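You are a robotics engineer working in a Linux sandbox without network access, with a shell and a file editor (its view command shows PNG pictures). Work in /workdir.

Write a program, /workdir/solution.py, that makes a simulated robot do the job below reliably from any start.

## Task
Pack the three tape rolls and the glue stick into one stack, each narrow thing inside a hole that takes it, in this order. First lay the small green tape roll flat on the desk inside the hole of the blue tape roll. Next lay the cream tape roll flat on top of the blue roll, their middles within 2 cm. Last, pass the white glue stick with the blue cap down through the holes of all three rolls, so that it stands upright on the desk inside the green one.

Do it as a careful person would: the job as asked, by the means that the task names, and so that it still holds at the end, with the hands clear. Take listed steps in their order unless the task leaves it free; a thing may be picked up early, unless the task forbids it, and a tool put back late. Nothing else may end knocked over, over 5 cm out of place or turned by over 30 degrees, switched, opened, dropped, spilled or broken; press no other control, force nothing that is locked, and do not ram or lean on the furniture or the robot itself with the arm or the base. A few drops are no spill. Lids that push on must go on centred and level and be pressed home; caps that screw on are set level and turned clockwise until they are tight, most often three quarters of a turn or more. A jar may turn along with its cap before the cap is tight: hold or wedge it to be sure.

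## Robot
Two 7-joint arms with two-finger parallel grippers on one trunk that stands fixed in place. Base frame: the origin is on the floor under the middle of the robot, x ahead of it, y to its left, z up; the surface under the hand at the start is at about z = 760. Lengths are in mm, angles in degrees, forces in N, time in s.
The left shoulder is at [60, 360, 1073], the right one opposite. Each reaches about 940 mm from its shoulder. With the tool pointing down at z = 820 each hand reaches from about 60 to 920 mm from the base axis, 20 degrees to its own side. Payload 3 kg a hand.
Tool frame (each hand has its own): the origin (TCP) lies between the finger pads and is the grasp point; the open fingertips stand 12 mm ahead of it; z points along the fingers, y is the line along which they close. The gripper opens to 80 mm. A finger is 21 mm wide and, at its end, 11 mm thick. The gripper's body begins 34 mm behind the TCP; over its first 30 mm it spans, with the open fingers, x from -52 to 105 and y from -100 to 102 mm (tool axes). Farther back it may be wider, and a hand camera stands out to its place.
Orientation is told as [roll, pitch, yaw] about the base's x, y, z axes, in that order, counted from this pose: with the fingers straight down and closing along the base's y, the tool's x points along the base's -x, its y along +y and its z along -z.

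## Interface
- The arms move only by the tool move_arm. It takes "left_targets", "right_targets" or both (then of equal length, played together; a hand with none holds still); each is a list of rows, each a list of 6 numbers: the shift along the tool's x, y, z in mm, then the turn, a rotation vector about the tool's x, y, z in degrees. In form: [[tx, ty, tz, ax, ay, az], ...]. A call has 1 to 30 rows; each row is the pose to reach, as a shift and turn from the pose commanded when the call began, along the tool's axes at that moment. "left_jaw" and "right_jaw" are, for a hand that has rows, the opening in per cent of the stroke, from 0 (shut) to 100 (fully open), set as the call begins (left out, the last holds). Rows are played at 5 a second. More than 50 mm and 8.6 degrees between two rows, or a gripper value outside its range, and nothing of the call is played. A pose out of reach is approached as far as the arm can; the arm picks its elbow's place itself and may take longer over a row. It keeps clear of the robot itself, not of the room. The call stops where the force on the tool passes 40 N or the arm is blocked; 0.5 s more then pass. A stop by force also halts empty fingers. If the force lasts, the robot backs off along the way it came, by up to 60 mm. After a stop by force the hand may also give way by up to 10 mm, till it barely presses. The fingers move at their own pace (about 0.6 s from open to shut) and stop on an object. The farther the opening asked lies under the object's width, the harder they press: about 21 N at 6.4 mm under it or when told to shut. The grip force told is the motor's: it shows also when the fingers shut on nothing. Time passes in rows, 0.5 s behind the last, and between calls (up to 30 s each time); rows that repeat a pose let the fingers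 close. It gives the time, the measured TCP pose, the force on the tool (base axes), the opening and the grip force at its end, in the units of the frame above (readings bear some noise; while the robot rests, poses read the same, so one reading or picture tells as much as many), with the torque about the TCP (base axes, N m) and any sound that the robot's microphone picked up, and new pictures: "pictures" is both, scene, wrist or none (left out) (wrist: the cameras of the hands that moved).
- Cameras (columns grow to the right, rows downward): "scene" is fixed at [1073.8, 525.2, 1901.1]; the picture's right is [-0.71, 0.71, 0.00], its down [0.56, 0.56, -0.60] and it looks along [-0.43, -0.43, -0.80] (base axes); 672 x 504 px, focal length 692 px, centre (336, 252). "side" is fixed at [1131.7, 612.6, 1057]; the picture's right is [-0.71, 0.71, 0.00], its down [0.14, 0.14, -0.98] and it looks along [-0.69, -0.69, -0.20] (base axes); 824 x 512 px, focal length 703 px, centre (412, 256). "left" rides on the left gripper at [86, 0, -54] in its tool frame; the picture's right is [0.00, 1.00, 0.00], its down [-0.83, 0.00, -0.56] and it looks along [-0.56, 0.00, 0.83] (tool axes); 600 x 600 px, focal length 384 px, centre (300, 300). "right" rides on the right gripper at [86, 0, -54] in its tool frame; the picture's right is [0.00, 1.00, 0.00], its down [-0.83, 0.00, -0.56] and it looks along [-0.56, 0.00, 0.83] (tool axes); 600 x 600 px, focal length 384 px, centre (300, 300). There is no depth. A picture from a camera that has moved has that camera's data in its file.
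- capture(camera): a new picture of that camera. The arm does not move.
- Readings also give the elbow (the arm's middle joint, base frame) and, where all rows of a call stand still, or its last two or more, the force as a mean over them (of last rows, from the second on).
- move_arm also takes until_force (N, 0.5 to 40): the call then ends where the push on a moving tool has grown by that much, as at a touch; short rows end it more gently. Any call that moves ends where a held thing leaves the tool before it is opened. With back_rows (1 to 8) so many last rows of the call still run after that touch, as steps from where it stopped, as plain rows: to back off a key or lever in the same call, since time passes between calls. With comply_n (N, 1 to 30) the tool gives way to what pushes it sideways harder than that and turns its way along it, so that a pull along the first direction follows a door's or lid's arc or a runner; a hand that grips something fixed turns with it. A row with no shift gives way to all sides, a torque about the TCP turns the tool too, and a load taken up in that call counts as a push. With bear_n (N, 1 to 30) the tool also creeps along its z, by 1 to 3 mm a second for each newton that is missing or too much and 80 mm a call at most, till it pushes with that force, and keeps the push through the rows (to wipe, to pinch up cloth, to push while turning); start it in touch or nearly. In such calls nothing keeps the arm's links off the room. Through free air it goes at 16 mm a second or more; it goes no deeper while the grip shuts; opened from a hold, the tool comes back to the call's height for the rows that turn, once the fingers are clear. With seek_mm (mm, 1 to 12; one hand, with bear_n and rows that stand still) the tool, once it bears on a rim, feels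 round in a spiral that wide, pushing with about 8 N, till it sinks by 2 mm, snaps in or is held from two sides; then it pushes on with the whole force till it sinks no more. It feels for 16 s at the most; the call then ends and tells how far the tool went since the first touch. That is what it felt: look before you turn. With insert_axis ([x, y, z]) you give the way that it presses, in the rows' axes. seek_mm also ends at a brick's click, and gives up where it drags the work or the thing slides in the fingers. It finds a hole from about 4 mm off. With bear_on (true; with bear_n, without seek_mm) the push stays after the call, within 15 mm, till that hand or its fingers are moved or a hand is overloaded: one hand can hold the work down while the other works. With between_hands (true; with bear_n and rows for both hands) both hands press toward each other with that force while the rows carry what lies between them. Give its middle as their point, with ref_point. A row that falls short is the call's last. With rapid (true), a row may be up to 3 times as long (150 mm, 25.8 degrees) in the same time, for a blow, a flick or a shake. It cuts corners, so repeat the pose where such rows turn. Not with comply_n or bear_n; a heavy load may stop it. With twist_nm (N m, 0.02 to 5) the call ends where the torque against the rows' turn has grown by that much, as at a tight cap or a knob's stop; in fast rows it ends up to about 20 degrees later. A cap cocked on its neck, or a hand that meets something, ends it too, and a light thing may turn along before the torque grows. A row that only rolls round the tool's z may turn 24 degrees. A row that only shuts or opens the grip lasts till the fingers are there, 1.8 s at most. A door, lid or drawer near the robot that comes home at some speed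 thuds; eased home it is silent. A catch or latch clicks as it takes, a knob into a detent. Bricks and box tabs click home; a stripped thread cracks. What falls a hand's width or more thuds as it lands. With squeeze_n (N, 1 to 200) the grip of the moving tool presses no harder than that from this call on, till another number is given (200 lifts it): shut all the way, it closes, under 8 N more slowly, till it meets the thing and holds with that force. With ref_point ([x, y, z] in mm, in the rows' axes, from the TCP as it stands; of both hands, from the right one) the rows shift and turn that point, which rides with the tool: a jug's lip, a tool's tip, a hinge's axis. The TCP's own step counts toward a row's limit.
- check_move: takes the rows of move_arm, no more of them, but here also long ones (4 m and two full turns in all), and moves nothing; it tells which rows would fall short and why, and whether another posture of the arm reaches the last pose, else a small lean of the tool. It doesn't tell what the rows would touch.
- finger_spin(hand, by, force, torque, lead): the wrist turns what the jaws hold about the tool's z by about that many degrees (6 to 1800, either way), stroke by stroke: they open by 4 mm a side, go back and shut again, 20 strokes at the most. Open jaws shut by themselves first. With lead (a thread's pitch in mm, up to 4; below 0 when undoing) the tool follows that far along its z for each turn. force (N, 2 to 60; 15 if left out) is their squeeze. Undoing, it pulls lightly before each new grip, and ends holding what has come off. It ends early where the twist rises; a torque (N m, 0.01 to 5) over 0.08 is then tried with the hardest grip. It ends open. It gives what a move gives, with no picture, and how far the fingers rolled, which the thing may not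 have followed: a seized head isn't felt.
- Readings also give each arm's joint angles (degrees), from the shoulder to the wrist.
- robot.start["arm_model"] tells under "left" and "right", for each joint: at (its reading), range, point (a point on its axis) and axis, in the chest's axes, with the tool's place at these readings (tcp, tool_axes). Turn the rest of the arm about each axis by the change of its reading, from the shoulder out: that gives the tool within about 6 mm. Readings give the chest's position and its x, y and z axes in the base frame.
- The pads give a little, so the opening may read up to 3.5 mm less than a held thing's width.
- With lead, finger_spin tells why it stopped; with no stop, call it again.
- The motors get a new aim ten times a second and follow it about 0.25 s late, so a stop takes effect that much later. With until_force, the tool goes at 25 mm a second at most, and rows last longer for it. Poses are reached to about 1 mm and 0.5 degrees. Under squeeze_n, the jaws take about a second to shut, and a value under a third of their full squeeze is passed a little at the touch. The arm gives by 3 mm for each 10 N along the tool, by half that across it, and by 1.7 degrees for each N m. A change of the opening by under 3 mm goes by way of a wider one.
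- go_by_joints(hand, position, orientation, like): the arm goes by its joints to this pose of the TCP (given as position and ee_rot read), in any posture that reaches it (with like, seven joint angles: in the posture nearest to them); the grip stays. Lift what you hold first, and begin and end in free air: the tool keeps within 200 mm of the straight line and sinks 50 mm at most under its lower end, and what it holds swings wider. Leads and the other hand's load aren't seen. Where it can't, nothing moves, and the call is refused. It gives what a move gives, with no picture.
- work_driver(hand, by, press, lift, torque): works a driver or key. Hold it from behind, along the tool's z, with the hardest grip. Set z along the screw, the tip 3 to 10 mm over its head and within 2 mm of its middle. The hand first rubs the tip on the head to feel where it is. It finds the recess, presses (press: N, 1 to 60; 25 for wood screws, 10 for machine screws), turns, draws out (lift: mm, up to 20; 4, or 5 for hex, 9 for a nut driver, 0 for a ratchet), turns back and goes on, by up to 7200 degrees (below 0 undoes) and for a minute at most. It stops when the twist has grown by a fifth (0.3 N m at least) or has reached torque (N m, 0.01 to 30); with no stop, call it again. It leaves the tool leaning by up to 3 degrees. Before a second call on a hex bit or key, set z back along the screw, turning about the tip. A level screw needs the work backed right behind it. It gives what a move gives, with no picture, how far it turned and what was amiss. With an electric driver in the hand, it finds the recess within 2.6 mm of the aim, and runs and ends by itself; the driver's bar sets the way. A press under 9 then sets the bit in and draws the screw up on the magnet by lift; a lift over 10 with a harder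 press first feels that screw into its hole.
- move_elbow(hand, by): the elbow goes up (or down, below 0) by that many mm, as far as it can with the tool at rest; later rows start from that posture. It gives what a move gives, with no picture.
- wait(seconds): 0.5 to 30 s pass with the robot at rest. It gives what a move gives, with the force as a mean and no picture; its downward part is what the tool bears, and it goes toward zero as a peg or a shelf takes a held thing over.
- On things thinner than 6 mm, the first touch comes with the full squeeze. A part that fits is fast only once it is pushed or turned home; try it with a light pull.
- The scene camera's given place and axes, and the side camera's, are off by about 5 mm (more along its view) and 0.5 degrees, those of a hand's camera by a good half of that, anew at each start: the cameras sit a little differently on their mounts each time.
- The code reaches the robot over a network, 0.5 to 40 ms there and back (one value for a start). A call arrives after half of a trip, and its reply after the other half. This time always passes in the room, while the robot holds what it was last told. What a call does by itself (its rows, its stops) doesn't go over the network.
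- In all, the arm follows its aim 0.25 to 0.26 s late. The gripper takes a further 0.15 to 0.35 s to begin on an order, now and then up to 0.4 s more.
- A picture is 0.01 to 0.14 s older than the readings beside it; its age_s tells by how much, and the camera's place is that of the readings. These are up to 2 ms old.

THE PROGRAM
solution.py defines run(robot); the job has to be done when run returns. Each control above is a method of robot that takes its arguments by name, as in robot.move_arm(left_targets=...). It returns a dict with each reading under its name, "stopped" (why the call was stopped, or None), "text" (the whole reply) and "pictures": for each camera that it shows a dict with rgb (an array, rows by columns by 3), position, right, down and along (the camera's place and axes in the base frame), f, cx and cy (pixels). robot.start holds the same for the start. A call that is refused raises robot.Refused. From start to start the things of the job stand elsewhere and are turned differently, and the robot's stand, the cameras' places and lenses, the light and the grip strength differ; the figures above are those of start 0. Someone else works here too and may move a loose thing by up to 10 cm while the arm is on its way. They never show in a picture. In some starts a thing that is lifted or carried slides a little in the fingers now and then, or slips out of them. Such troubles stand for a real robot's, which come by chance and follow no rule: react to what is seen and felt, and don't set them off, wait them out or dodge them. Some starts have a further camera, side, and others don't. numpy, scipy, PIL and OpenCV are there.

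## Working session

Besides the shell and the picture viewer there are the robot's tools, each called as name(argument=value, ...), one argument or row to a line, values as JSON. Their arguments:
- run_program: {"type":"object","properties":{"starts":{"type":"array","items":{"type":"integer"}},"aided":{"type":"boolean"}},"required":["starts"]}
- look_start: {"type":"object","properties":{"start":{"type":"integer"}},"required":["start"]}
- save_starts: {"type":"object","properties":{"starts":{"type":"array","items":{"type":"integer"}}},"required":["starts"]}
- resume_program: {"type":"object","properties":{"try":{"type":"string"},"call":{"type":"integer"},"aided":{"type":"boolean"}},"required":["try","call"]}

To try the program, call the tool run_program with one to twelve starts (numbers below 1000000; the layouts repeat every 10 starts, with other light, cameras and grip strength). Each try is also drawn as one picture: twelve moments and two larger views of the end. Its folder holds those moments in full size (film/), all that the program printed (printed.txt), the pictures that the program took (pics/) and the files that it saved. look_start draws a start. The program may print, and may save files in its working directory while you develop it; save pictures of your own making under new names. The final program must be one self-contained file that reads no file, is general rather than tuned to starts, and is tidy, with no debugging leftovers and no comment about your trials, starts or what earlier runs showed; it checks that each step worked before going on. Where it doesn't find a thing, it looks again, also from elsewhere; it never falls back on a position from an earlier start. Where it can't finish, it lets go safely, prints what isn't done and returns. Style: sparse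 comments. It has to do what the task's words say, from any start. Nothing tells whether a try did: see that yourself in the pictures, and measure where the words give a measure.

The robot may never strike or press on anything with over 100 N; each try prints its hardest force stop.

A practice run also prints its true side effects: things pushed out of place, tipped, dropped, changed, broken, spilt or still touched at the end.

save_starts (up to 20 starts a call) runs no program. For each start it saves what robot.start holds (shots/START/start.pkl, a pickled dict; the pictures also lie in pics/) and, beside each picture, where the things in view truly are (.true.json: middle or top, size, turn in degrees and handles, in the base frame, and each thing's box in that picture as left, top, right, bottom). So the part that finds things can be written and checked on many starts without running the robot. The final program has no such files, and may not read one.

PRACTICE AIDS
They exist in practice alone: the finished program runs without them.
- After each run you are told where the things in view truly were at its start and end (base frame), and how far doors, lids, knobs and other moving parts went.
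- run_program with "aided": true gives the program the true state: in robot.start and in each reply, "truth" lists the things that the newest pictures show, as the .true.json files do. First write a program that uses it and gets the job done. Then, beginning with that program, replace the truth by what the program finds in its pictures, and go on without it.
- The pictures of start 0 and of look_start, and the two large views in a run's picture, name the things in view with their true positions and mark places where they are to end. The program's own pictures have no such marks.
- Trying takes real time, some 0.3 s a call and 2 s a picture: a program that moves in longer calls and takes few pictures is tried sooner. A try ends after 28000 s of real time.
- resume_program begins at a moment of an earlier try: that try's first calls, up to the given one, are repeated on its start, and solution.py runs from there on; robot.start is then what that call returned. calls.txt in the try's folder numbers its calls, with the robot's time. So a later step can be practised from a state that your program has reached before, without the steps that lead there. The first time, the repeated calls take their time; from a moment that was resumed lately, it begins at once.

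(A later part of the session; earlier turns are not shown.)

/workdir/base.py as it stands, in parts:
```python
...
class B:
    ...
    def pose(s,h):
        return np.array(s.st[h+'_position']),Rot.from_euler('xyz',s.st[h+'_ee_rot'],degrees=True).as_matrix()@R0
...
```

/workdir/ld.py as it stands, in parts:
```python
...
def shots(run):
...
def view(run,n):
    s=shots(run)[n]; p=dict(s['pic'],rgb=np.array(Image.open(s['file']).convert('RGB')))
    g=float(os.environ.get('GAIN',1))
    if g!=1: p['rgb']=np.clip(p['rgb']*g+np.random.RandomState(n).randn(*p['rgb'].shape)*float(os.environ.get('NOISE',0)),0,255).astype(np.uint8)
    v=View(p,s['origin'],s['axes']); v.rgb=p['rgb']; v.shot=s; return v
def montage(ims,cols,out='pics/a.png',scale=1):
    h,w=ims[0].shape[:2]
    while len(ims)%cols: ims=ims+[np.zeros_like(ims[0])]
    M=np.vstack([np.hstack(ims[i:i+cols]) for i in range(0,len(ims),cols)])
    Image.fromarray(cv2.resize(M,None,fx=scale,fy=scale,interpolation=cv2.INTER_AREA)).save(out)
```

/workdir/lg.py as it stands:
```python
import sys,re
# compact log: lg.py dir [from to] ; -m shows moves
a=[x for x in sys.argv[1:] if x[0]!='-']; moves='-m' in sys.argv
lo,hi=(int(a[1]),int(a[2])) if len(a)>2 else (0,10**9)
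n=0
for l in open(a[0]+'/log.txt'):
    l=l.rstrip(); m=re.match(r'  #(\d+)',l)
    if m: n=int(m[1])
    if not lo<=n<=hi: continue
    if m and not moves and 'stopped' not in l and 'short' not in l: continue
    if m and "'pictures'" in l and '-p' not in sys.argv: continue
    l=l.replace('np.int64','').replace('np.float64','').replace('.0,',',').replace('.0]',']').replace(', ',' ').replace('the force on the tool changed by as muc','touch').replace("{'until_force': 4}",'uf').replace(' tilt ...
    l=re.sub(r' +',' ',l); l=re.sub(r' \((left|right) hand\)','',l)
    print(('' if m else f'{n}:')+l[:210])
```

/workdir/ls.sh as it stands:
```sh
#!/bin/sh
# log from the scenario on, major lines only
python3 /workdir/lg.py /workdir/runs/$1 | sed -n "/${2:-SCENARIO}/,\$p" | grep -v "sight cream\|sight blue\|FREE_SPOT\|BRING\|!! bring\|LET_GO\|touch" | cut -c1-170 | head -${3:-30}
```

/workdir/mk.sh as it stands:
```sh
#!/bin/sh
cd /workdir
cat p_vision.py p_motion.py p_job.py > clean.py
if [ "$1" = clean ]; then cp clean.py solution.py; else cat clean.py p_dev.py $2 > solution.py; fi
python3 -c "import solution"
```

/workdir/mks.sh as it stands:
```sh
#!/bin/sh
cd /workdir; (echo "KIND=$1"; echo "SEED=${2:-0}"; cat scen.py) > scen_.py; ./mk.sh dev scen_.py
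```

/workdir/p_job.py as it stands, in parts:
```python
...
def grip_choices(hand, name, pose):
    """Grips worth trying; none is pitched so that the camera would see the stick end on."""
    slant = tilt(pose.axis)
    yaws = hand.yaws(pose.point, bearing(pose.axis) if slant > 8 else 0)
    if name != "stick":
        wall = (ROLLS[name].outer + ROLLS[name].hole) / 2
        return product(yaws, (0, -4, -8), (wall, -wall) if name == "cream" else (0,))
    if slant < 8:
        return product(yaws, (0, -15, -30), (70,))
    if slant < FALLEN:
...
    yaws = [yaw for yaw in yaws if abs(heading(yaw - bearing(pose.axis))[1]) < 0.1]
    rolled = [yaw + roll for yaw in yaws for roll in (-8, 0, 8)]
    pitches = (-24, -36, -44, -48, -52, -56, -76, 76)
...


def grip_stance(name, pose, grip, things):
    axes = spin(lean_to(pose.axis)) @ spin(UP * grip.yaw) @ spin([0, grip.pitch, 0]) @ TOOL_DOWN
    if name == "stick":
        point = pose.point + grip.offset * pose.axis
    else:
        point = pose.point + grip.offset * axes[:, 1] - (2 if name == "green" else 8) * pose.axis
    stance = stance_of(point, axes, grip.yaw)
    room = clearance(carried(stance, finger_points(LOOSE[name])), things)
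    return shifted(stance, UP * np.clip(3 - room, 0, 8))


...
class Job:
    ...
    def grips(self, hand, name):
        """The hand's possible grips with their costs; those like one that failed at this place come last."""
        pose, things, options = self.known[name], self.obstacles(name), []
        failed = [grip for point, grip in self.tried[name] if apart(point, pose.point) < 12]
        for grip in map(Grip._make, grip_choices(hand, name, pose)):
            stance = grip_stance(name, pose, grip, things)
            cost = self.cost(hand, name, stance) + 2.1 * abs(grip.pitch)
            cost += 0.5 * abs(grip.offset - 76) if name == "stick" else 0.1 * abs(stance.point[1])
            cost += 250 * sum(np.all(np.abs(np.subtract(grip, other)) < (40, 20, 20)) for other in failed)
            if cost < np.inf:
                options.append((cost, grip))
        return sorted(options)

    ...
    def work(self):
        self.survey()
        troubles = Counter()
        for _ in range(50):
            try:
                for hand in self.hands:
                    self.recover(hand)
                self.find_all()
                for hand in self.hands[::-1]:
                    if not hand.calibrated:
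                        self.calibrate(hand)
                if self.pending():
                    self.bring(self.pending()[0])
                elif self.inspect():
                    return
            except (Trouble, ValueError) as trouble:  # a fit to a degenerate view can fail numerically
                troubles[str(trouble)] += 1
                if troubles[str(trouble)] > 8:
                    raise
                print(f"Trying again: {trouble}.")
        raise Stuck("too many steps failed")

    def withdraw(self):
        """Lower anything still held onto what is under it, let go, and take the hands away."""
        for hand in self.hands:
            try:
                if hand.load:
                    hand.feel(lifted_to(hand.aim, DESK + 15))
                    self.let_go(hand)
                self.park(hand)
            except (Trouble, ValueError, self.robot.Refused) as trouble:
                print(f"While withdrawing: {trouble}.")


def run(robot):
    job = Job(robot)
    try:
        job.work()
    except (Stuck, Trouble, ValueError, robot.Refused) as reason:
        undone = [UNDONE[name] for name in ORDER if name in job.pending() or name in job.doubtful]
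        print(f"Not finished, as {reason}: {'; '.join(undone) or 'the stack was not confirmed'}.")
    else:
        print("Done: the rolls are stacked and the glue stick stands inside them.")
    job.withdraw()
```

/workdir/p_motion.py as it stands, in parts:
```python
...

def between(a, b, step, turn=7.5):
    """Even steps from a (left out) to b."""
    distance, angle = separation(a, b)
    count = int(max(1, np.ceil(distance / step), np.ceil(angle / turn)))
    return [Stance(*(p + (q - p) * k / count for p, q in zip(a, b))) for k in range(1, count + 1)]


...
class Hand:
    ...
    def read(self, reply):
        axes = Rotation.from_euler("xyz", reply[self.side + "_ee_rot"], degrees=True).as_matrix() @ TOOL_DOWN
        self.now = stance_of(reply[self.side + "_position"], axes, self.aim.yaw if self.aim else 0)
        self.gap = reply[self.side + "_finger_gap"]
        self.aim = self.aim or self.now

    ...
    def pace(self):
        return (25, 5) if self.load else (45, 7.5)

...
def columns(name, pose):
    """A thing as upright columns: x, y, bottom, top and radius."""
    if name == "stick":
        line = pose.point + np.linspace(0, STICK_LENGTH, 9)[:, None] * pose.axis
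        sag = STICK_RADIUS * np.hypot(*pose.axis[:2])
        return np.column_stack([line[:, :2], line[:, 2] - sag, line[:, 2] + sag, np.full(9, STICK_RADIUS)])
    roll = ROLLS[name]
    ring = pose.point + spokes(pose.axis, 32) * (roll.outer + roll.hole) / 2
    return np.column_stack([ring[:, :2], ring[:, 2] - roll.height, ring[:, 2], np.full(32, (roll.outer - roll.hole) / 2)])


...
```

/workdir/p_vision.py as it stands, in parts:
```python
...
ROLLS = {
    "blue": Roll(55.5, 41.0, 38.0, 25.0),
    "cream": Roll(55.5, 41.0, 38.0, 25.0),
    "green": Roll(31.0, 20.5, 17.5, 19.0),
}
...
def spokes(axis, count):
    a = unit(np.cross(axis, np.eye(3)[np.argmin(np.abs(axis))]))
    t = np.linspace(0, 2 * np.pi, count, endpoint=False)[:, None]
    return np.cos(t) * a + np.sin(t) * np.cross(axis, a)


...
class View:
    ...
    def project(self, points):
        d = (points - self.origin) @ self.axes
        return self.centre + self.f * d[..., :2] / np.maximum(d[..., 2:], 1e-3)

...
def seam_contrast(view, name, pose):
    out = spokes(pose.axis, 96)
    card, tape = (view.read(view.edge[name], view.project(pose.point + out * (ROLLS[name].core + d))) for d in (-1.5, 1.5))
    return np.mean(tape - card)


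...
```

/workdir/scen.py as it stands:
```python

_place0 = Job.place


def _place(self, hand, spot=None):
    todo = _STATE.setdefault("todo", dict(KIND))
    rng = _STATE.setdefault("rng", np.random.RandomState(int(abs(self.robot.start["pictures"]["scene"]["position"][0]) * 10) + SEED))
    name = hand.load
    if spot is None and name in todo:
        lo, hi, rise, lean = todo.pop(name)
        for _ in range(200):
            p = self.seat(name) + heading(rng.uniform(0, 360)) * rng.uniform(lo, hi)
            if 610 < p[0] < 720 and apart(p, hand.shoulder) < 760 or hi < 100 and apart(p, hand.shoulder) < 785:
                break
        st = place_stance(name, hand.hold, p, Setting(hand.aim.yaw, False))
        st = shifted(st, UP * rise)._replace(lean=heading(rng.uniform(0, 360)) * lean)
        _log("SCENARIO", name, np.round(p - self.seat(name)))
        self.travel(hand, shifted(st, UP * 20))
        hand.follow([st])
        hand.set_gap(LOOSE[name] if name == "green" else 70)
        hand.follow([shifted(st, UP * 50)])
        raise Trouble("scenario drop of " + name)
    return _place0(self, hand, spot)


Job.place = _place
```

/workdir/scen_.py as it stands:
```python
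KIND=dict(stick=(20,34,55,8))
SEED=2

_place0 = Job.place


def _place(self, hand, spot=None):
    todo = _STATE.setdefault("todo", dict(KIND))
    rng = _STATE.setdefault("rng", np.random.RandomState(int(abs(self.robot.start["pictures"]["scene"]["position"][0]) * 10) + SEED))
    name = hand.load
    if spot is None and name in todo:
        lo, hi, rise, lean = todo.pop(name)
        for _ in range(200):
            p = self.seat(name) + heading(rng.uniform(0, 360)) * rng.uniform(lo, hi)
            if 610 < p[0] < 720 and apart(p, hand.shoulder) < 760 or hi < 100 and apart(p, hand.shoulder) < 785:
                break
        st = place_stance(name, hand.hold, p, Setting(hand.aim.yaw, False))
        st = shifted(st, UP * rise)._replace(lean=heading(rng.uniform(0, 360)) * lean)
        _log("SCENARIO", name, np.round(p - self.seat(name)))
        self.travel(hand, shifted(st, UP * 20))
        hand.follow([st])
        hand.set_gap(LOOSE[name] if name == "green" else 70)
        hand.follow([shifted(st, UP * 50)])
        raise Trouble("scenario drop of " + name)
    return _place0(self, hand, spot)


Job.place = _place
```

```bash
cd /workdir && ./ls.sh 014_start20 SCENARIO 22 | cut -c1-150; ./mks.sh "dict(green=(18,75,45,5),cream=(22,95,45,5))" 3
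```

```text
81:SCENARIO stick [ 6. 31. 0.]
86:SEARCH stick
89: found stick [628.6 -130.1 790.8] tilt 64.5 brg -115 q 1.00 TRUE [611 -170 811] tilt 65 z [774 847]
91: spots -> [[714 -269.14283662129264] [627 24.857163378707355] [651 -20.142836621292645] [666 -284.14283662129264] [678 24.857163378707355]]
92:PICK right stick Grip(yaw=(57.38835660788345) pitch=90 offset=80)
94: sight stick [629.1 -130.4 790.2] tilt 65.1 brg -115 q 0.98 TRUE [611 -170 811] tilt 65 z [774 847]
97: sight stick [628.7 -130.7 790.2] tilt 64.8 brg -114 q 0.99 TRUE [611 -170 811] tilt 65 z [774 847]
100: hold stick [-83.7 -1.3 7.7] [ 1. 0.021 -0.012] [628.4 -130.5 789.8] tilt 64.4 brg -116 q 0.93 TRUE [610 -170 811] tilt 64 z [774 848]
101:PLACE right [ 714. -269.1 760. ]
103: hold stick [-87.1 7.4 22.8] [ 0.985 -0.077 -0.151] [702.5 -218 818.6] tilt 82.0 brg -82 q 0.47 TRUE [713 -269 818] tilt 69 z [785 851]
105: hold stick [-63.2 7.7 73.2] [ 0.713 -0.075 -0.697] [707.7 -237.6 777.9] tilt 54.5 brg -81 q 0.66 TRUE [718 -272 824] tilt 77 z [796 851]
107: hold stick [-79.3 1.5 48.3] [ 0.899 -0.01 -0.439] [716.4 -239.6 825.4] tilt 18.9 brg -96 q 0.74 TRUE [716 -252 875] tilt 23 z [824 925]
107:!! place the glue stick can't be brought to its place with this hand
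108: hold stick [-67.9 -9.9 67. ] [ 0.767 0.114 -0.632] [730.2 -259.6 821.4] tilt 12.1 brg -150 q 0.76 TRUE [716 -252 875] tilt 23 z [824 925]
110: spots -> [[669 -16] [624 107] [669 35] [618 -16] [714 -40]]
110:PLACE right [618. -16. 760.]
112: hold stick [-64.3 -5.8 72.1] [ 0.725 0.068 -0.685] [613.2 -10.1 820.2] tilt 4.9 brg -55 q 0.72 TRUE [632 -17 874] tilt 19 z [822 925]
115: hold stick [-65.6 -8.1 70.6] [ 0.738 0.093 -0.668] [619.2 -19 774.2] tilt 1.7 brg 117 q 0.70 TRUE [634 -19 829] tilt 22 z [778 881]
121: sight stick [654.6 -35.5 772.4] tilt 90.0 brg 176 q 0.81 TRUE [606 -32 773] tilt 90 z [756 789]
123: spots -> [[660 86.50209142141159] [624 122.50209142141159] [711 86.50209142141159] [627 47.50209142141159] [684 41.50209142141159]]
124:PICK right stick Grip(yaw=(175.83876634833695) pitch=-48 offset=86)
126: sight stick [654.6 -36.6 772.4] tilt 90.0 brg 176 q 0.77 TRUE [606 -32 773] tilt 90 z [756 789]
```

run_program(
  starts=[31,32,33,34,35],
  aided=true,
)

```text
start 31: the program ran to its end; ended at 236 s after 155 calls; force stops 0; side effects: none; picture: runs/015_start31/film.png
truly, at the start (base frame, mm): insulating tape middle [541.0, 46.0, 769.0], turned 146.0 degrees; desk top top [900.0, -150.0, 760.0], turned -90.0 degrees; masking tape middle [627.0, -390.0, 772.0], turned 104.0 degrees; masking tape middle [597.0, -82.0, 772.0], turned -90.0 degrees; glue stick middle [583.0, 178.0, 808.0], turned 60.0 degrees; sponge middle [805.0, 220.0, 776.0]; bench scale tare button middle [799.0, -5.0, 779.0], slid to -0.0 (shut 0.0, open 2.0); bench scale middle [885.0, 50.0, 769.0], turned -90.0 degrees; sanding block middle [915.0, 220.0, 776.0], turned -10.0 degrees; filler tin lid middle [798.0, -85.0, 762.0], turned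 -65.0 degrees; art brush middle [778.0, -220.0, 765.0], turned -88.0 degrees; folded cleaning cloth middle [870.0, 390.0, 770.0], turned -86.0 degrees; marker pen middle [805.0, -200.0, 769.0], turned -93.0 degrees; usb stick middle [785.0, -435.0, 764.0], turned -70.0 degrees
truly, at the end (base frame, mm): insulating tape middle [595.0, -81.0, 769.0], turned 147.0 degrees; desk top top [900.0, -150.0, 760.0], turned -90.0 degrees; masking tape middle [597.0, -81.0, 797.0], turned 103.0 degrees; masking tape middle [597.0, -82.0, 772.0], turned -90.0 degrees; glue stick middle [596.0, -82.0, 808.0], turned 60.0 degrees; usb stick middle [785.0, -435.0, 764.0], turned -70.0 degrees
truly, parts that move: bench scale tare button slides from 0 (shut) to 2 (open) mm: -0 at the start, -0 to -0 on the way, -0 at the end; dryer dial turns from 0 (shut) to 120 (open) degrees: 0 at the start, 0 to 0 on the way, 0 at the end; dryer start key slides from 0 (shut) to 2 (open) mm: -0 at the start, -0 to -0 on the way, -0 at the end; top cabinet drawer slides from 0 (shut) to 335 (open) mm: 0 at the start, 0 to 0 on the way, 0 at the end
Trying again: the green roll isn't seen where it was.
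Trying again: scenario drop of green.
Trying again: scenario drop of cream.
Done: the rolls are stacked and the glue stick stands inside them.

start 32: the program ran to its end; ended at 227 s after 138 calls; force stops 0; side effects: none; picture: runs/015_start32/film.png
truly, at the start (base frame, mm): insulating tape middle [621.0, 50.0, 769.0], turned 91.0 degrees; desk top top [900.0, -100.0, 760.0], turned -90.0 degrees; masking tape middle [603.0, -345.0, 772.0], turned 171.0 degrees; masking tape middle [654.0, -85.0, 772.0], turned -90.0 degrees; glue stick middle [701.0, 289.0, 808.0], turned -101.0 degrees; art brush middle [778.0, -170.0, 765.0], turned -88.0 degrees; usb stick middle [785.0, -385.0, 764.0], turned -70.0 degrees; marker pen middle [805.0, -150.0, 769.0], turned -93.0 degrees; printed enclosure middle [865.0, -280.0, 771.0], turned -90.0 degrees; printed plaque middle [862.0, -165.0, 767.0], turned -90.0 degrees; brass nozzle middle [857.0, -385.0, 769.0], turned -90.0 degrees; nozzle dish middle [870.0, -385.0, 767.0], turned 0.0 degrees; brass nozzle middle [881.0, -385.0, 769.0], turned -90.0 degrees; filler tin lid middle [798.0, -35.0, 762.0], turned -65.0 degrees; dryer dial middle [934.0, -238.0, 784.0], turned to 0.0 degrees (shut 0.0, open 120.0); filler tin middle [865.0, -65.0, 771.0], turned -90.0 degrees
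truly, at the end (base frame, mm): insulating tape middle [653.0, -84.0, 769.0], turned 113.0 degrees; desk top top [900.0, -100.0, 760.0], turned -90.0 degrees; masking tape middle [654.0, -85.0, 797.0], turned 165.0 degrees; masking tape middle [654.0, -85.0, 772.0], turned -90.0 degrees; glue stick middle [653.0, -85.0, 808.0], turned -102.0 degrees; small printer dial middle [615.0, -791.0, 803.0], turned to 0.0 degrees (shut 0.0, open 120.0); usb stick middle [785.0, -385.0, 764.0], turned -70.0 degrees
truly, parts that move: dryer dial turns from 0 (shut) to 120 (open) degrees: 0 at the start, 0 to 0 on the way, 0 at the end; bench scale tare button slides from 0 (shut) to 2 (open) mm: -0 at the start, -0 to -0 on the way, -0 at the end; dryer start key slides from 0 (shut) to 2 (open) mm: -0 at the start, -0 to -0 on the way, -0 at the end; small printer dial turns from 0 (shut) to 120 (open) degrees: 0 at the start, 0 to 0 on the way, 0 at the end; top cabinet drawer slides from 0 (shut) to 335 (open) mm: 0 at the start, 0 to 0 on the way, 0 at the end
Trying again: scenario drop of green.
Trying again: the green roll isn't where it was.
Trying again: scenario drop of cream.
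Done: the rolls are stacked and the glue stick stands inside them.

start 33: the program ran to its end; ended at 231 s after 140 calls; force stops 0; side effects: masking tape on the floor; masking tape was dropped, not set down; picture: runs/015_start33/film.png
truly, at the start (base frame, mm): insulating tape middle [694.0, 62.0, 769.0], turned 11.0 degrees; desk top top [900.0, -200.0, 760.0], turned -90.0 degrees; masking tape middle [578.0, -547.0, 772.0], turned 0.0 degrees; masking tape middle [615.0, -159.0, 772.0], turned -90.0 degrees; glue stick middle [644.0, -53.0, 808.0], turned -23.0 degrees; sponge middle [805.0, 170.0, 776.0]; bench scale tare button middle [799.0, -55.0, 779.0], slid to -0.0 (shut 0.0, open 2.0); usb stick middle [785.0, -485.0, 764.0], turned -70.0 degrees; art brush middle [778.0, -270.0, 765.0], turned -88.0 degrees; bench scale middle [885.0, 0.0, 769.0], turned -90.0 degrees; sanding block middle [915.0, 170.0, 776.0], turned -10.0 degrees; filler tin lid middle [798.0, -135.0, 762.0], turned -65.0 degrees; folded cleaning cloth middle [870.0, 340.0, 770.0], turned -86.0 degrees
truly, at the end (base frame, mm): insulating tape middle [617.0, -159.0, 769.0], turned 9.0 degrees; desk top top [900.0, -200.0, 760.0], turned -90.0 degrees; masking tape middle [376.0, -35.0, 12.0], turned 137.0 degrees; masking tape middle [615.0, -159.0, 772.0], turned -90.0 degrees; glue stick middle [627.0, 59.0, 808.0], turned -23.0 degrees; usb stick middle [785.0, -485.0, 764.0], turned -70.0 degrees; art brush middle [778.0, -270.0, 765.0], turned -88.0 degrees
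truly, parts that move: bench scale tare button slides from 0 (shut) to 2 (open) mm: -0 at the start, -0 to -0 on the way, -0 at the end; dryer dial turns from 0 (shut) to 120 (open) degrees: 0 at the start, 0 to 0 on the way, 0 at the end; dryer start key slides from 0 (shut) to 2 (open) mm: -0 at the start, -0 to -0 on the way, -0 at the end; top cabinet drawer slides from 0 (shut) to 335 (open) mm: 0 at the start, 0 to 0 on the way, 0 at the end; small printer dial turns from 0 (shut) to 120 (open) degrees: 0 at the start, 0 to 0 on the way, 0 at the end
Trying again: scenario drop of green.
Trying again: scenario drop of cream.
Not finished, as the cream roll wasn't found: the cream roll isn't known to lie on the blue one; the glue stick isn't known to stand on the desk inside the green roll.

start 34: the program ran to its end; ended at 214 s after 131 calls; force stops 0; side effects: none; picture: runs/015_start34/film.png
truly, at the start (base frame, mm): insulating tape middle [768.0, 1.0, 769.0], turned 2.0 degrees; desk top top [950.0, -200.0, 760.0], turned -90.0 degrees; masking tape middle [700.0, -524.0, 772.0], turned -167.0 degrees; masking tape middle [706.0, -219.0, 772.0], turned -90.0 degrees; glue stick middle [783.0, 158.0, 808.0], turned -4.0 degrees; art brush middle [828.0, -270.0, 765.0], turned -88.0 degrees; sponge middle [855.0, 170.0, 776.0]; marker pen middle [855.0, -250.0, 769.0], turned -93.0 degrees; bench scale tare button middle [849.0, -55.0, 779.0], slid to -0.0 (shut 0.0, open 2.0); usb stick middle [835.0, -485.0, 764.0], turned -70.0 degrees; filler tin lid middle [848.0, -135.0, 762.0], turned -65.0 degrees
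truly, at the end (base frame, mm): insulating tape middle [738.0, -185.0, 769.0], turned -10.0 degrees; desk top top [950.0, -200.0, 760.0], turned -90.0 degrees; masking tape middle [741.0, -182.0, 797.0], turned -168.0 degrees; masking tape middle [743.0, -183.0, 772.0], turned -91.0 degrees; glue stick middle [737.0, -184.0, 808.0], turned -4.0 degrees
truly, parts that move: bench scale tare button slides from 0 (shut) to 2 (open) mm: -0 at the start, -0 to -0 on the way, -0 at the end; dryer start key slides from 0 (shut) to 2 (open) mm: -0 at the start, -0 to -0 on the way, -0 at the end; dryer dial turns from 0 (shut) to 120 (open) degrees: 0 at the start, 0 to 0 on the way, 0 at the end; top cabinet drawer slides from 0 (shut) to 335 (open) mm: 0 at the start, 0 to 0 on the way, 0 at the end; small printer spool turntable turns from 0 (shut) to 360 (open) degrees: -0 at the start, -0 to -0 on the way, -0 at the end
Trying again: scenario drop of green.
Trying again: scenario drop of cream.
Done: the rolls are stacked and the glue stick stands inside them.

start 35: the program ran to its end; ended at 224 s after 138 calls; force stops 0; side effects: none; picture: runs/015_start35/film.png
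truly, at the start (base frame, mm): insulating tape middle [677.0, 127.0, 769.0], turned 32.0 degrees; desk top top [900.0, -100.0, 760.0], turned -90.0 degrees; masking tape middle [604.0, -402.0, 772.0], turned 170.0 degrees; masking tape middle [658.0, -139.0, 772.0], turned -90.0 degrees; glue stick middle [620.0, 290.0, 808.0], turned -70.0 degrees; sponge middle [805.0, 270.0, 776.0]; usb stick middle [785.0, -385.0, 764.0], turned -70.0 degrees; art brush middle [778.0, -170.0, 765.0], turned -88.0 degrees; bench scale tare button middle [799.0, 45.0, 779.0], slid to -0.0 (shut 0.0, open 2.0); marker pen middle [805.0, -150.0, 769.0], turned -93.0 degrees; printed enclosure middle [865.0, -280.0, 771.0], turned -90.0 degrees; brass nozzle middle [857.0, -385.0, 769.0], turned -90.0 degrees; bench scale middle [885.0, 100.0, 769.0], turned -90.0 degrees; nozzle dish middle [870.0, -385.0, 767.0], turned 0.0 degrees; printed plaque middle [862.0, -165.0, 767.0], turned -90.0 degrees; brass nozzle middle [881.0, -385.0, 769.0], turned -90.0 degrees
truly, at the end (base frame, mm): insulating tape middle [658.0, -140.0, 769.0], turned 67.0 degrees; desk top top [900.0, -100.0, 760.0], turned -90.0 degrees; masking tape middle [658.0, -139.0, 797.0], turned 170.0 degrees; masking tape middle [658.0, -140.0, 772.0], turned -90.0 degrees; glue stick middle [658.0, -140.0, 808.0], turned -70.0 degrees; small printer dial middle [615.0, -791.0, 803.0], turned to 0.0 degrees (shut 0.0, open 120.0); usb stick middle [785.0, -385.0, 764.0], turned -70.0 degrees
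truly, parts that move: bench scale tare button slides from 0 (shut) to 2 (open) mm: -0 at the start, -0 to -0 on the way, -0 at the end; dryer dial turns from 0 (shut) to 120 (open) degrees: 0 at the start, 0 to 0 on the way, 0 at the end; dryer start key slides from 0 (shut) to 2 (open) mm: -0 at the start, -0 to -0 on the way, -0 at the end; small printer dial turns from 0 (shut) to 120 (open) degrees: 0 at the start, 0 to 0 on the way, 0 at the end; top cabinet drawer slides from 0 (shut) to 335 (open) mm: 0 at the start, 0 to 0 on the way, 0 at the end
Trying again: scenario drop of green.
Trying again: the green roll isn't where it was.
Trying again: the green roll isn't where it was.
Trying again: scenario drop of cream.
Done: the rolls are stacked and the glue stick stands inside them.
```

```bash
cd /workdir && python3 lg.py runs/015_start34 | grep "blue\|SCEN\|!! [pc]\|PICK" | cut -c1-130 | head -8; for s in 32 35; do python3 lg.py runs/015_start$s | sed -n '/SCENARIO green/,/SCENARIO cream/p' | grep "green" | grep -v "BRING\|!! bring" | cut -c1-130 | head -14; done; python3 - <<'E'
from ld import *
montage([cv2.resize(view('014_start20',n).rgb,(400,400)) for n in (100,103,105,107,112,115)],3)
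E
```

```text
4: survey blue [710 -220.3 785] q 1.00 TRUE [700 -524 772] z [760 785] ; [706 -219 772] z [760 785]
24:PICK right green Grip(yaw=(0) pitch=0 offset=0)
33:SCENARIO green [30. 28. 0.]
42:PICK right cream Grip(yaw=(0) pitch=0 offset=46.75)
52:SCENARIO cream [-24. 16. 0.]
60:PICK right cream Grip(yaw=(0) pitch=0 offset=46.75)
71: sight blue [742.5 -182.5 785] q 0.58 TRUE [740 -182 888] z [875 900] ; [743 -183 772] z [760 785]
83:PICK left stick Grip(yaw=(0) pitch=0 offset=70)
37:SCENARIO green [-55. 10. 0.]
43:SEARCH green
45: found green [571.9 -73.6 779] q 0.94 TRUE [572 -72 782] tilt 26 z [754 809]
46:PICK left green Grip(yaw=(0) pitch=0 offset=0)
48: sight green [568.8 -70.5 789.1] tilt 25.6 brg 165 q 1.00 TRUE [572 -72 782] tilt 26 z [754 809]
48:!! pick the green roll isn't where it was
50:PICK right green Grip(yaw=(150.01573293831632) pitch=0 offset=0)
52: sight green [567.8 -70.6 789.2] tilt 25.5 brg 165 q 1.00 TRUE [572 -72 782] tilt 26 z [754 809]
55: sight green [568.4 -70.5 789.7] tilt 25.8 brg 165 q 0.74 TRUE [572 -72 782] tilt 26 z [754 809]
58: hold green [ 2.3 -0.8 -3.2] [-0.01 0.002 -1. ] [567.3 -71.6 790.8] tilt 25.8 brg 165 q 0.67 TRUE [570 -72 782] tilt 25 z [755 
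61: hold green [ 2.4 -0.8 -3.2] [-0.01 0.002 -1. ] [655.8 -81.3 860.6] tilt 0.1 brg -102 q 0.67 TRUE [655 -81 851] tilt 1 z [841 8
64: hold green [ 2.3 -0.8 -3.1] [-0.01 0.002 -1. ] [654.5 -84.2 818.4] tilt 0.1 brg -102 q 0.67 TRUE [653 -84 809] tilt 1 z [799 8
71: sight green [653.1 -83.7 779] q 1.00 TRUE [653 -84 769] z [760 779]
33:SCENARIO green [-44. 3. 0.]
39:SEARCH green
42: found green [579.4 -133.9 792.5] tilt 23.9 brg -87 q 1.00 TRUE [584 -134 784] tilt 32 z [756 812]
43:PICK right green Grip(yaw=(-12.116623626877214) pitch=0 offset=0)
45: sight green [579.5 -133.5 792.3] tilt 21.4 brg -135 q 1.00 TRUE [584 -134 784] tilt 32 z [756 812]
45:!! pick the green roll isn't where it was
46:PICK right green Grip(yaw=(44.60235964058515) pitch=0 offset=0)
48: sight green [578.9 -132.6 791.9] tilt 32.0 brg 172 q 1.00 TRUE [584 -134 784] tilt 32 z [756 812]
48:!! pick the green roll isn't where it was
49:PICK right green Grip(yaw=(171.67028594541532) pitch=0 offset=0)
51: sight green [578.5 -133.2 791.6] tilt 31.6 brg 171 q 1.00 TRUE [584 -134 784] tilt 32 z [756 812]
56: sight green [578.7 -133.2 791.4] tilt 32.3 brg 172 q 0.82 TRUE [584 -134 784] tilt 32 z [756 812]
59: hold green [ 0.3 0.3 -2.1] [-0.009 0.001 -1. ] [578.7 -133.5 791.6] tilt 32.3 brg 172 q 0.67 TRUE [584 -134 784] tilt 32 z [75
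62: hold green [ 0.4 0.3 -2. ] [-0.009 0.001 -1. ] [656.9 -138.1 859] tilt 0.2 brg -166 q 0.65 TRUE [657 -138 850] z [840 859]
```

View /workdir/pics/a.png

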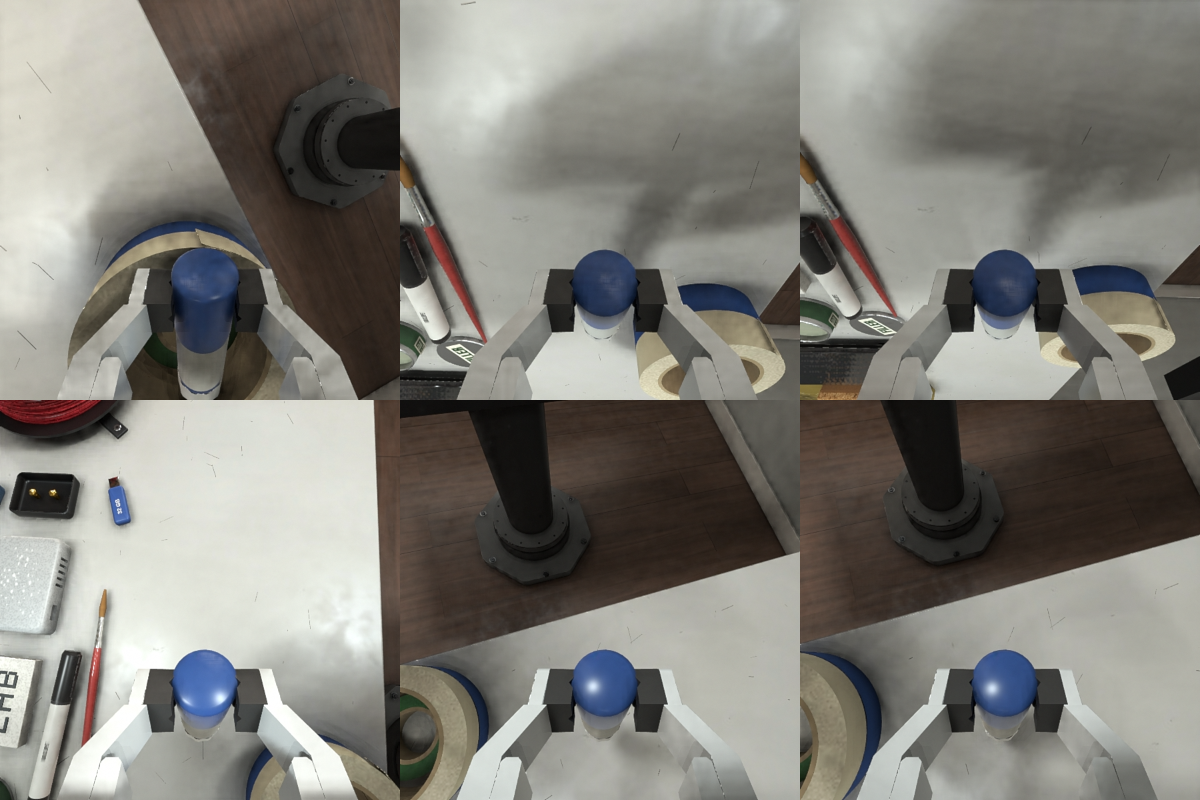

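```bash
cd /workdir && python3 lg.py runs/015_start34 30 82 | grep -v "BRING\|!! bring" | cut -c1-165
```

```text
32: hold green [-1.1 -0.3 0.4] [ 0. 0. -1.] [768.5 1.3 778.2] q 0.62 TRUE [767 1 769] z [760 779]
33:SCENARIO green [30. 28. 0.]
39:SEARCH green
41: found green [738.2 -184.3 779] q 1.00 TRUE [738 -185 769] z [760 779]
42:PICK right cream Grip(yaw=(0) pitch=0 offset=46.75)
44: sight cream [700 -523.5 785] q 1.00 TRUE [700 -524 772] z [760 785] ; [743 -183 772] z [760 785]
48: sight cream [699.4 -523.6 785] q 0.67 TRUE [700 -524 772] z [760 785] ; [743 -183 772] z [760 785]
51: hold cream [ -1.5 -46.4 -7. ] [-0. 0.007 -1. ] [701.6 -522.5 783.9] tilt 0.1 brg 90 q 0.51 TRUE [700 -522 773] z [760 785] ; [743 -183 772] z [760 785]
52:SCENARIO cream [-24. 16. 0.]
57:SEARCH cream
59: found cream [723 -161.8 810] q 1.00 TRUE [723 -162 797] z [785 810] ; [743 -183 772] z [760 785]
60:PICK right cream Grip(yaw=(0) pitch=0 offset=46.75)
62: sight cream [723 -161.8 810] q 1.00 TRUE [723 -162 797] z [785 810] ; [743 -183 772] z [760 785]
65: sight cream [722.6 -161.5 810] q 0.67 TRUE [723 -162 797] z [785 810] ; [743 -183 772] z [760 785]
68: hold cream [ -2.7 -46.2 -6.2] [-0.002 0.002 -1. ] [724.8 -160.8 808.8] tilt 0.0 brg -100 q 0.52 TRUE [723 -161 797] z [785 810] ; [743 -183 772] z [760 785]
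69:PLACE right None
71: hold cream [ -2.7 -46.2 -6.2] [-0.002 0.002 -1. ] [741.9 -182.7 899.1] tilt 0.0 brg -97 q 0.52 TRUE [740 -182 888] z [875 900] ; [743 -183 772] z [760 785]
71: sight green [738.1 -184.3 779] q 0.69 TRUE [738 -185 769] z [760 779]
71: sight blue [742.5 -182.5 785] q 0.58 TRUE [740 -182 888] z [875 900] ; [743 -183 772] z [760 785]
74: hold cream [ -2.7 -46.2 -6.1] [-0.002 0.002 -1. ] [742.7 -182.4 824.2] tilt 0.0 brg -95 q 0.52 TRUE [741 -182 813] z [800 825] ; [743 -183 772] z [760 785]
 #75 t 120.8 right rows 9 [740.5 -136.1 802.6] [0.1 -0.1 -0.1] gap 17.2 uf stopped in row 8: touch
75:LET_GO right
79: sight cream [741.2 -181.9 810] q 1.00 TRUE [741 -182 797] z [785 810] ; [743 -183 772] z [760 785]
82: spots -> [[651 68] [681 23] [642 -10] [642 -61] [690 -28]]
```

```bash
cd /workdir && python3 - <<'E'
from ld import *
last=None
for n,s in shots('015_start34').items():
    t=[x['centre'] for x in s['truth'] or [] if x['name']=='masking tape' and x['centre'][1]>-300 and x['centre'][2]<775]
    if t and t!=last: print(n,t,np.round(s['now'][0]),s['load']); last=t
E
python3 - <<'E'
def rep(a,b,n=1):
    global s
    assert s.count(a)==n,(s.count(a),a)
    s=s.replace(a,b)
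s=open('/workdir/p_job.py').read()
rep("(-24, -36, -44, -48, -52, -56, -76, 76)","(-24, -36, -44, -48, -52, -56, -76)")
rep('''            cost += 0.5 * abs(grip.offset - 76) if name == "stick" else 0.1 * abs(stance.point[1])
''','''            if name == "stick":
                cost += 2 * abs(grip.offset - (48 if abs(grip.pitch) > 80 else 72))
            else:
                cost += 0.1 * abs(stance.point[1])
''')
open('/workdir/p_job.py','w').write(s)
E
cd /workdir; ./mk.sh dev;  time python3 t11.py 60 | cut -c1-200 | head
```

```text
3 [[706.0, -219.0, 772.0]] [ 569.  190. 1029.] None
38 [[743.0, -183.0, 772.0]] [ 739. -191.  875.] green
Counter({(2, False): 34, (1, False): 26}) 4.4
real	1m9.264s
user	2m11.783s
sys	0m4.319s
```

```bash
cd /workdir && ./mk.sh clean && awk 'length>120{print FILENAME": "FNR": "length}' p_vision.py p_motion.py p_job.py; python3 -m pyflakes solution.py 2>&1 | head; python3 - <<'E'
import re,collections
s=open('/workdir/solution.py').read()
names=re.findall(r'def (\w+)',s)+re.findall(r'^([A-Z_]+) =',s,re.M)+re.findall(r'self\.(\w+) =',s)
print([n for n in set(names) if len(re.findall(r'\b'+n+r'\b',s))<2])
E
sed -n '1,75p' p_job.py
```

```text
p_vision.py: 222: 123
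p_motion.py: 219: 122
python3.13: No module named pyflakes
['run']


ORDER = ("green", "cream", "stick")
SEAT = {"green": "blue", "cream": "blue", "stick": "green"}
UNDONE = {
    "green": "the green roll isn't known to lie on the desk inside the blue one",
    "cream": "the cream roll isn't known to lie on the blue one",
    "stick": "the glue stick isn't known to stand on the desk inside the green roll",
}
# Finger gaps. The green roll is held by spreading the fingers in its hole, as none fits beside it in the blue one.
LOOSE = {"green": 0.0, "cream": 40.0, "stick": 42.0}
TIGHT = {"green": 10.4, "cream": 0.0, "stick": 0.0}
HOLDING = {"green": (5.0, 9.8), "cream": (11.0, 26.0), "stick": (17.0, 29.0)}
HOVER = {"green": 80.0, "cream": 90.0, "stick": 60.0}
CLUTTER = DESK + 35
FALLEN = 50.0  # a thing that is tilted more counts as lying

# yaw and pitch turn the hand about the thing's axis and about the closing line;
# offset leads from a roll's middle to its wall, or along the stick from its foot.
Grip = namedtuple("Grip", "yaw pitch offset")
# The hand's yaw as it sets a thing down; flat lays the stick on its side.
Setting = namedtuple("Setting", "yaw flat")


class Stuck(Exception):
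    """There is no way on."""


def grip_choices(hand, name, pose):
    """Grips worth trying; none is pitched so that the camera would see the stick end on."""
    slant = tilt(pose.axis)
    yaws = hand.yaws(pose.point, bearing(pose.axis) if slant > 8 else 0)
    if name != "stick":
        wall = (ROLLS[name].outer + ROLLS[name].hole) / 2
        return product(yaws, (0, -4, -8), (wall, -wall) if name == "cream" else (0,))
    if slant < 8:
        return product(yaws, (0, -15, -30), (70,))
    if slant < FALLEN:
        return product(yaws, range(-40, 1, 10), (72, 86))
    yaws = [yaw for yaw in yaws if abs(heading(yaw - bearing(pose.axis))[1]) < 0.1]
    rolled = [yaw + roll for yaw in yaws for roll in (-8, 0, 8)]
    pitches = (-24, -36, -44, -48, -52, -56, -76)
    return [*product(yaws, pitches, (76, 86)), *product(rolled, (-90, 90), (80, 48, 16))]


def grip_stance(name, pose, grip, things):
    axes = spin(lean_to(pose.axis)) @ spin(UP * grip.yaw) @ spin([0, grip.pitch, 0]) @ TOOL_DOWN
    if name == "stick":
        point = pose.point + grip.offset * pose.axis
    else:
        point = pose.point + grip.offset * axes[:, 1] - (2 if name == "green" else 8) * pose.axis
    stance = stance_of(point, axes, grip.yaw)
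    room = clearance(carried(stance, finger_points(LOOSE[name])), things)
    return shifted(stance, UP * np.clip(3 - room, 0, 8))


def place_stance(name, hold, support, setting):
    """The stance that rests the held thing on the support point."""
    stance = upright(support, setting.yaw)
    axis = frame(stance) @ hold.axis
    stance = stance._replace(lean=lean_to(heading(bearing(axis)) if setting.flat else UP, axis))
    pose = to_base(stance, hold)
    middle = pose.point + setting.flat * pose.axis * STICK_LENGTH / 2
    return shifted(stance, support - at_height(middle, lowest(name, pose)))


class Job:
    def __init__(self, robot):
        self.robot = robot
        self.hands = [Hand(robot, side) for side in ("left", "right")]
        self.known = {}
        self.doubtful = set(LABEL)
        self.tried = {name: [] for name in ORDER}
        self.set_aside = {}
        self.placings = Counter()
```

```bash
cd /workdir && python3 - <<'E'
def rep(a,b,n=1):
    global s
    assert s.count(a)==n,(s.count(a),a)
    s=s.replace(a,b)
s=open('p_vision.py').read()
rep('''    out = spokes(pose.axis, 96)
    card, tape = (view.read(view.edge[name], view.project(pose.point + out * (ROLLS[name].core + d))) for d in (-1.5, 1.5))
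''','''    out, core = spokes(pose.axis, 96), ROLLS[name].core
    card, tape = (view.read(view.edge[name], view.project(pose.point + out * r)) for r in (core - 1.5, core + 1.5))
''')
open('p_vision.py','w').write(s)
s=open('p_motion.py').read()
rep('''    ring = pose.point + spokes(pose.axis, 32) * (roll.outer + roll.hole) / 2
    return np.column_stack([ring[:, :2], ring[:, 2] - roll.height, ring[:, 2], np.full(32, (roll.outer - roll.hole) / 2)])
''','''    half_wall = (roll.outer - roll.hole) / 2
    ring = pose.point + spokes(pose.axis, 32) * (roll.hole + half_wall)
    return np.column_stack([ring[:, :2], ring[:, 2] - roll.height, ring[:, 2], np.full(32, half_wall)])
''')
rep("turn=7.5","turn=7.0")
rep("(45, 7.5)","(45, 7)")
open('p_motion.py','w').write(s)
s=open('p_job.py').read()
rep('''            except (Trouble, ValueError) as trouble:  # a fit to a degenerate view can fail numerically
''','''            except self.setbacks as trouble:
''')
rep('''        self.placings = Counter()
''','''        self.placings = Counter()
        self.setbacks = (Trouble, robot.Refused, ValueError)  # a fit to a degenerate view can fail numerically
''')
rep("except (Trouble, ValueError, self.robot.Refused) as trouble:","except self.setbacks as trouble:")
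rep("except (Stuck, Trouble, ValueError, robot.Refused) as reason:","except (Stuck, *job.setbacks) as reason:")
open('p_job.py','w').write(s)
E
./mk.sh clean; awk 'length>120' solution.py | wc -l; wc -l solution.py; md5sum solution.py; mkdir -p keep; cp solution.py keep/v1.py
```

```text
0
1227 solution.py
3b5a5b2a8b55a5d0183ff93fa685973b  solution.py
```

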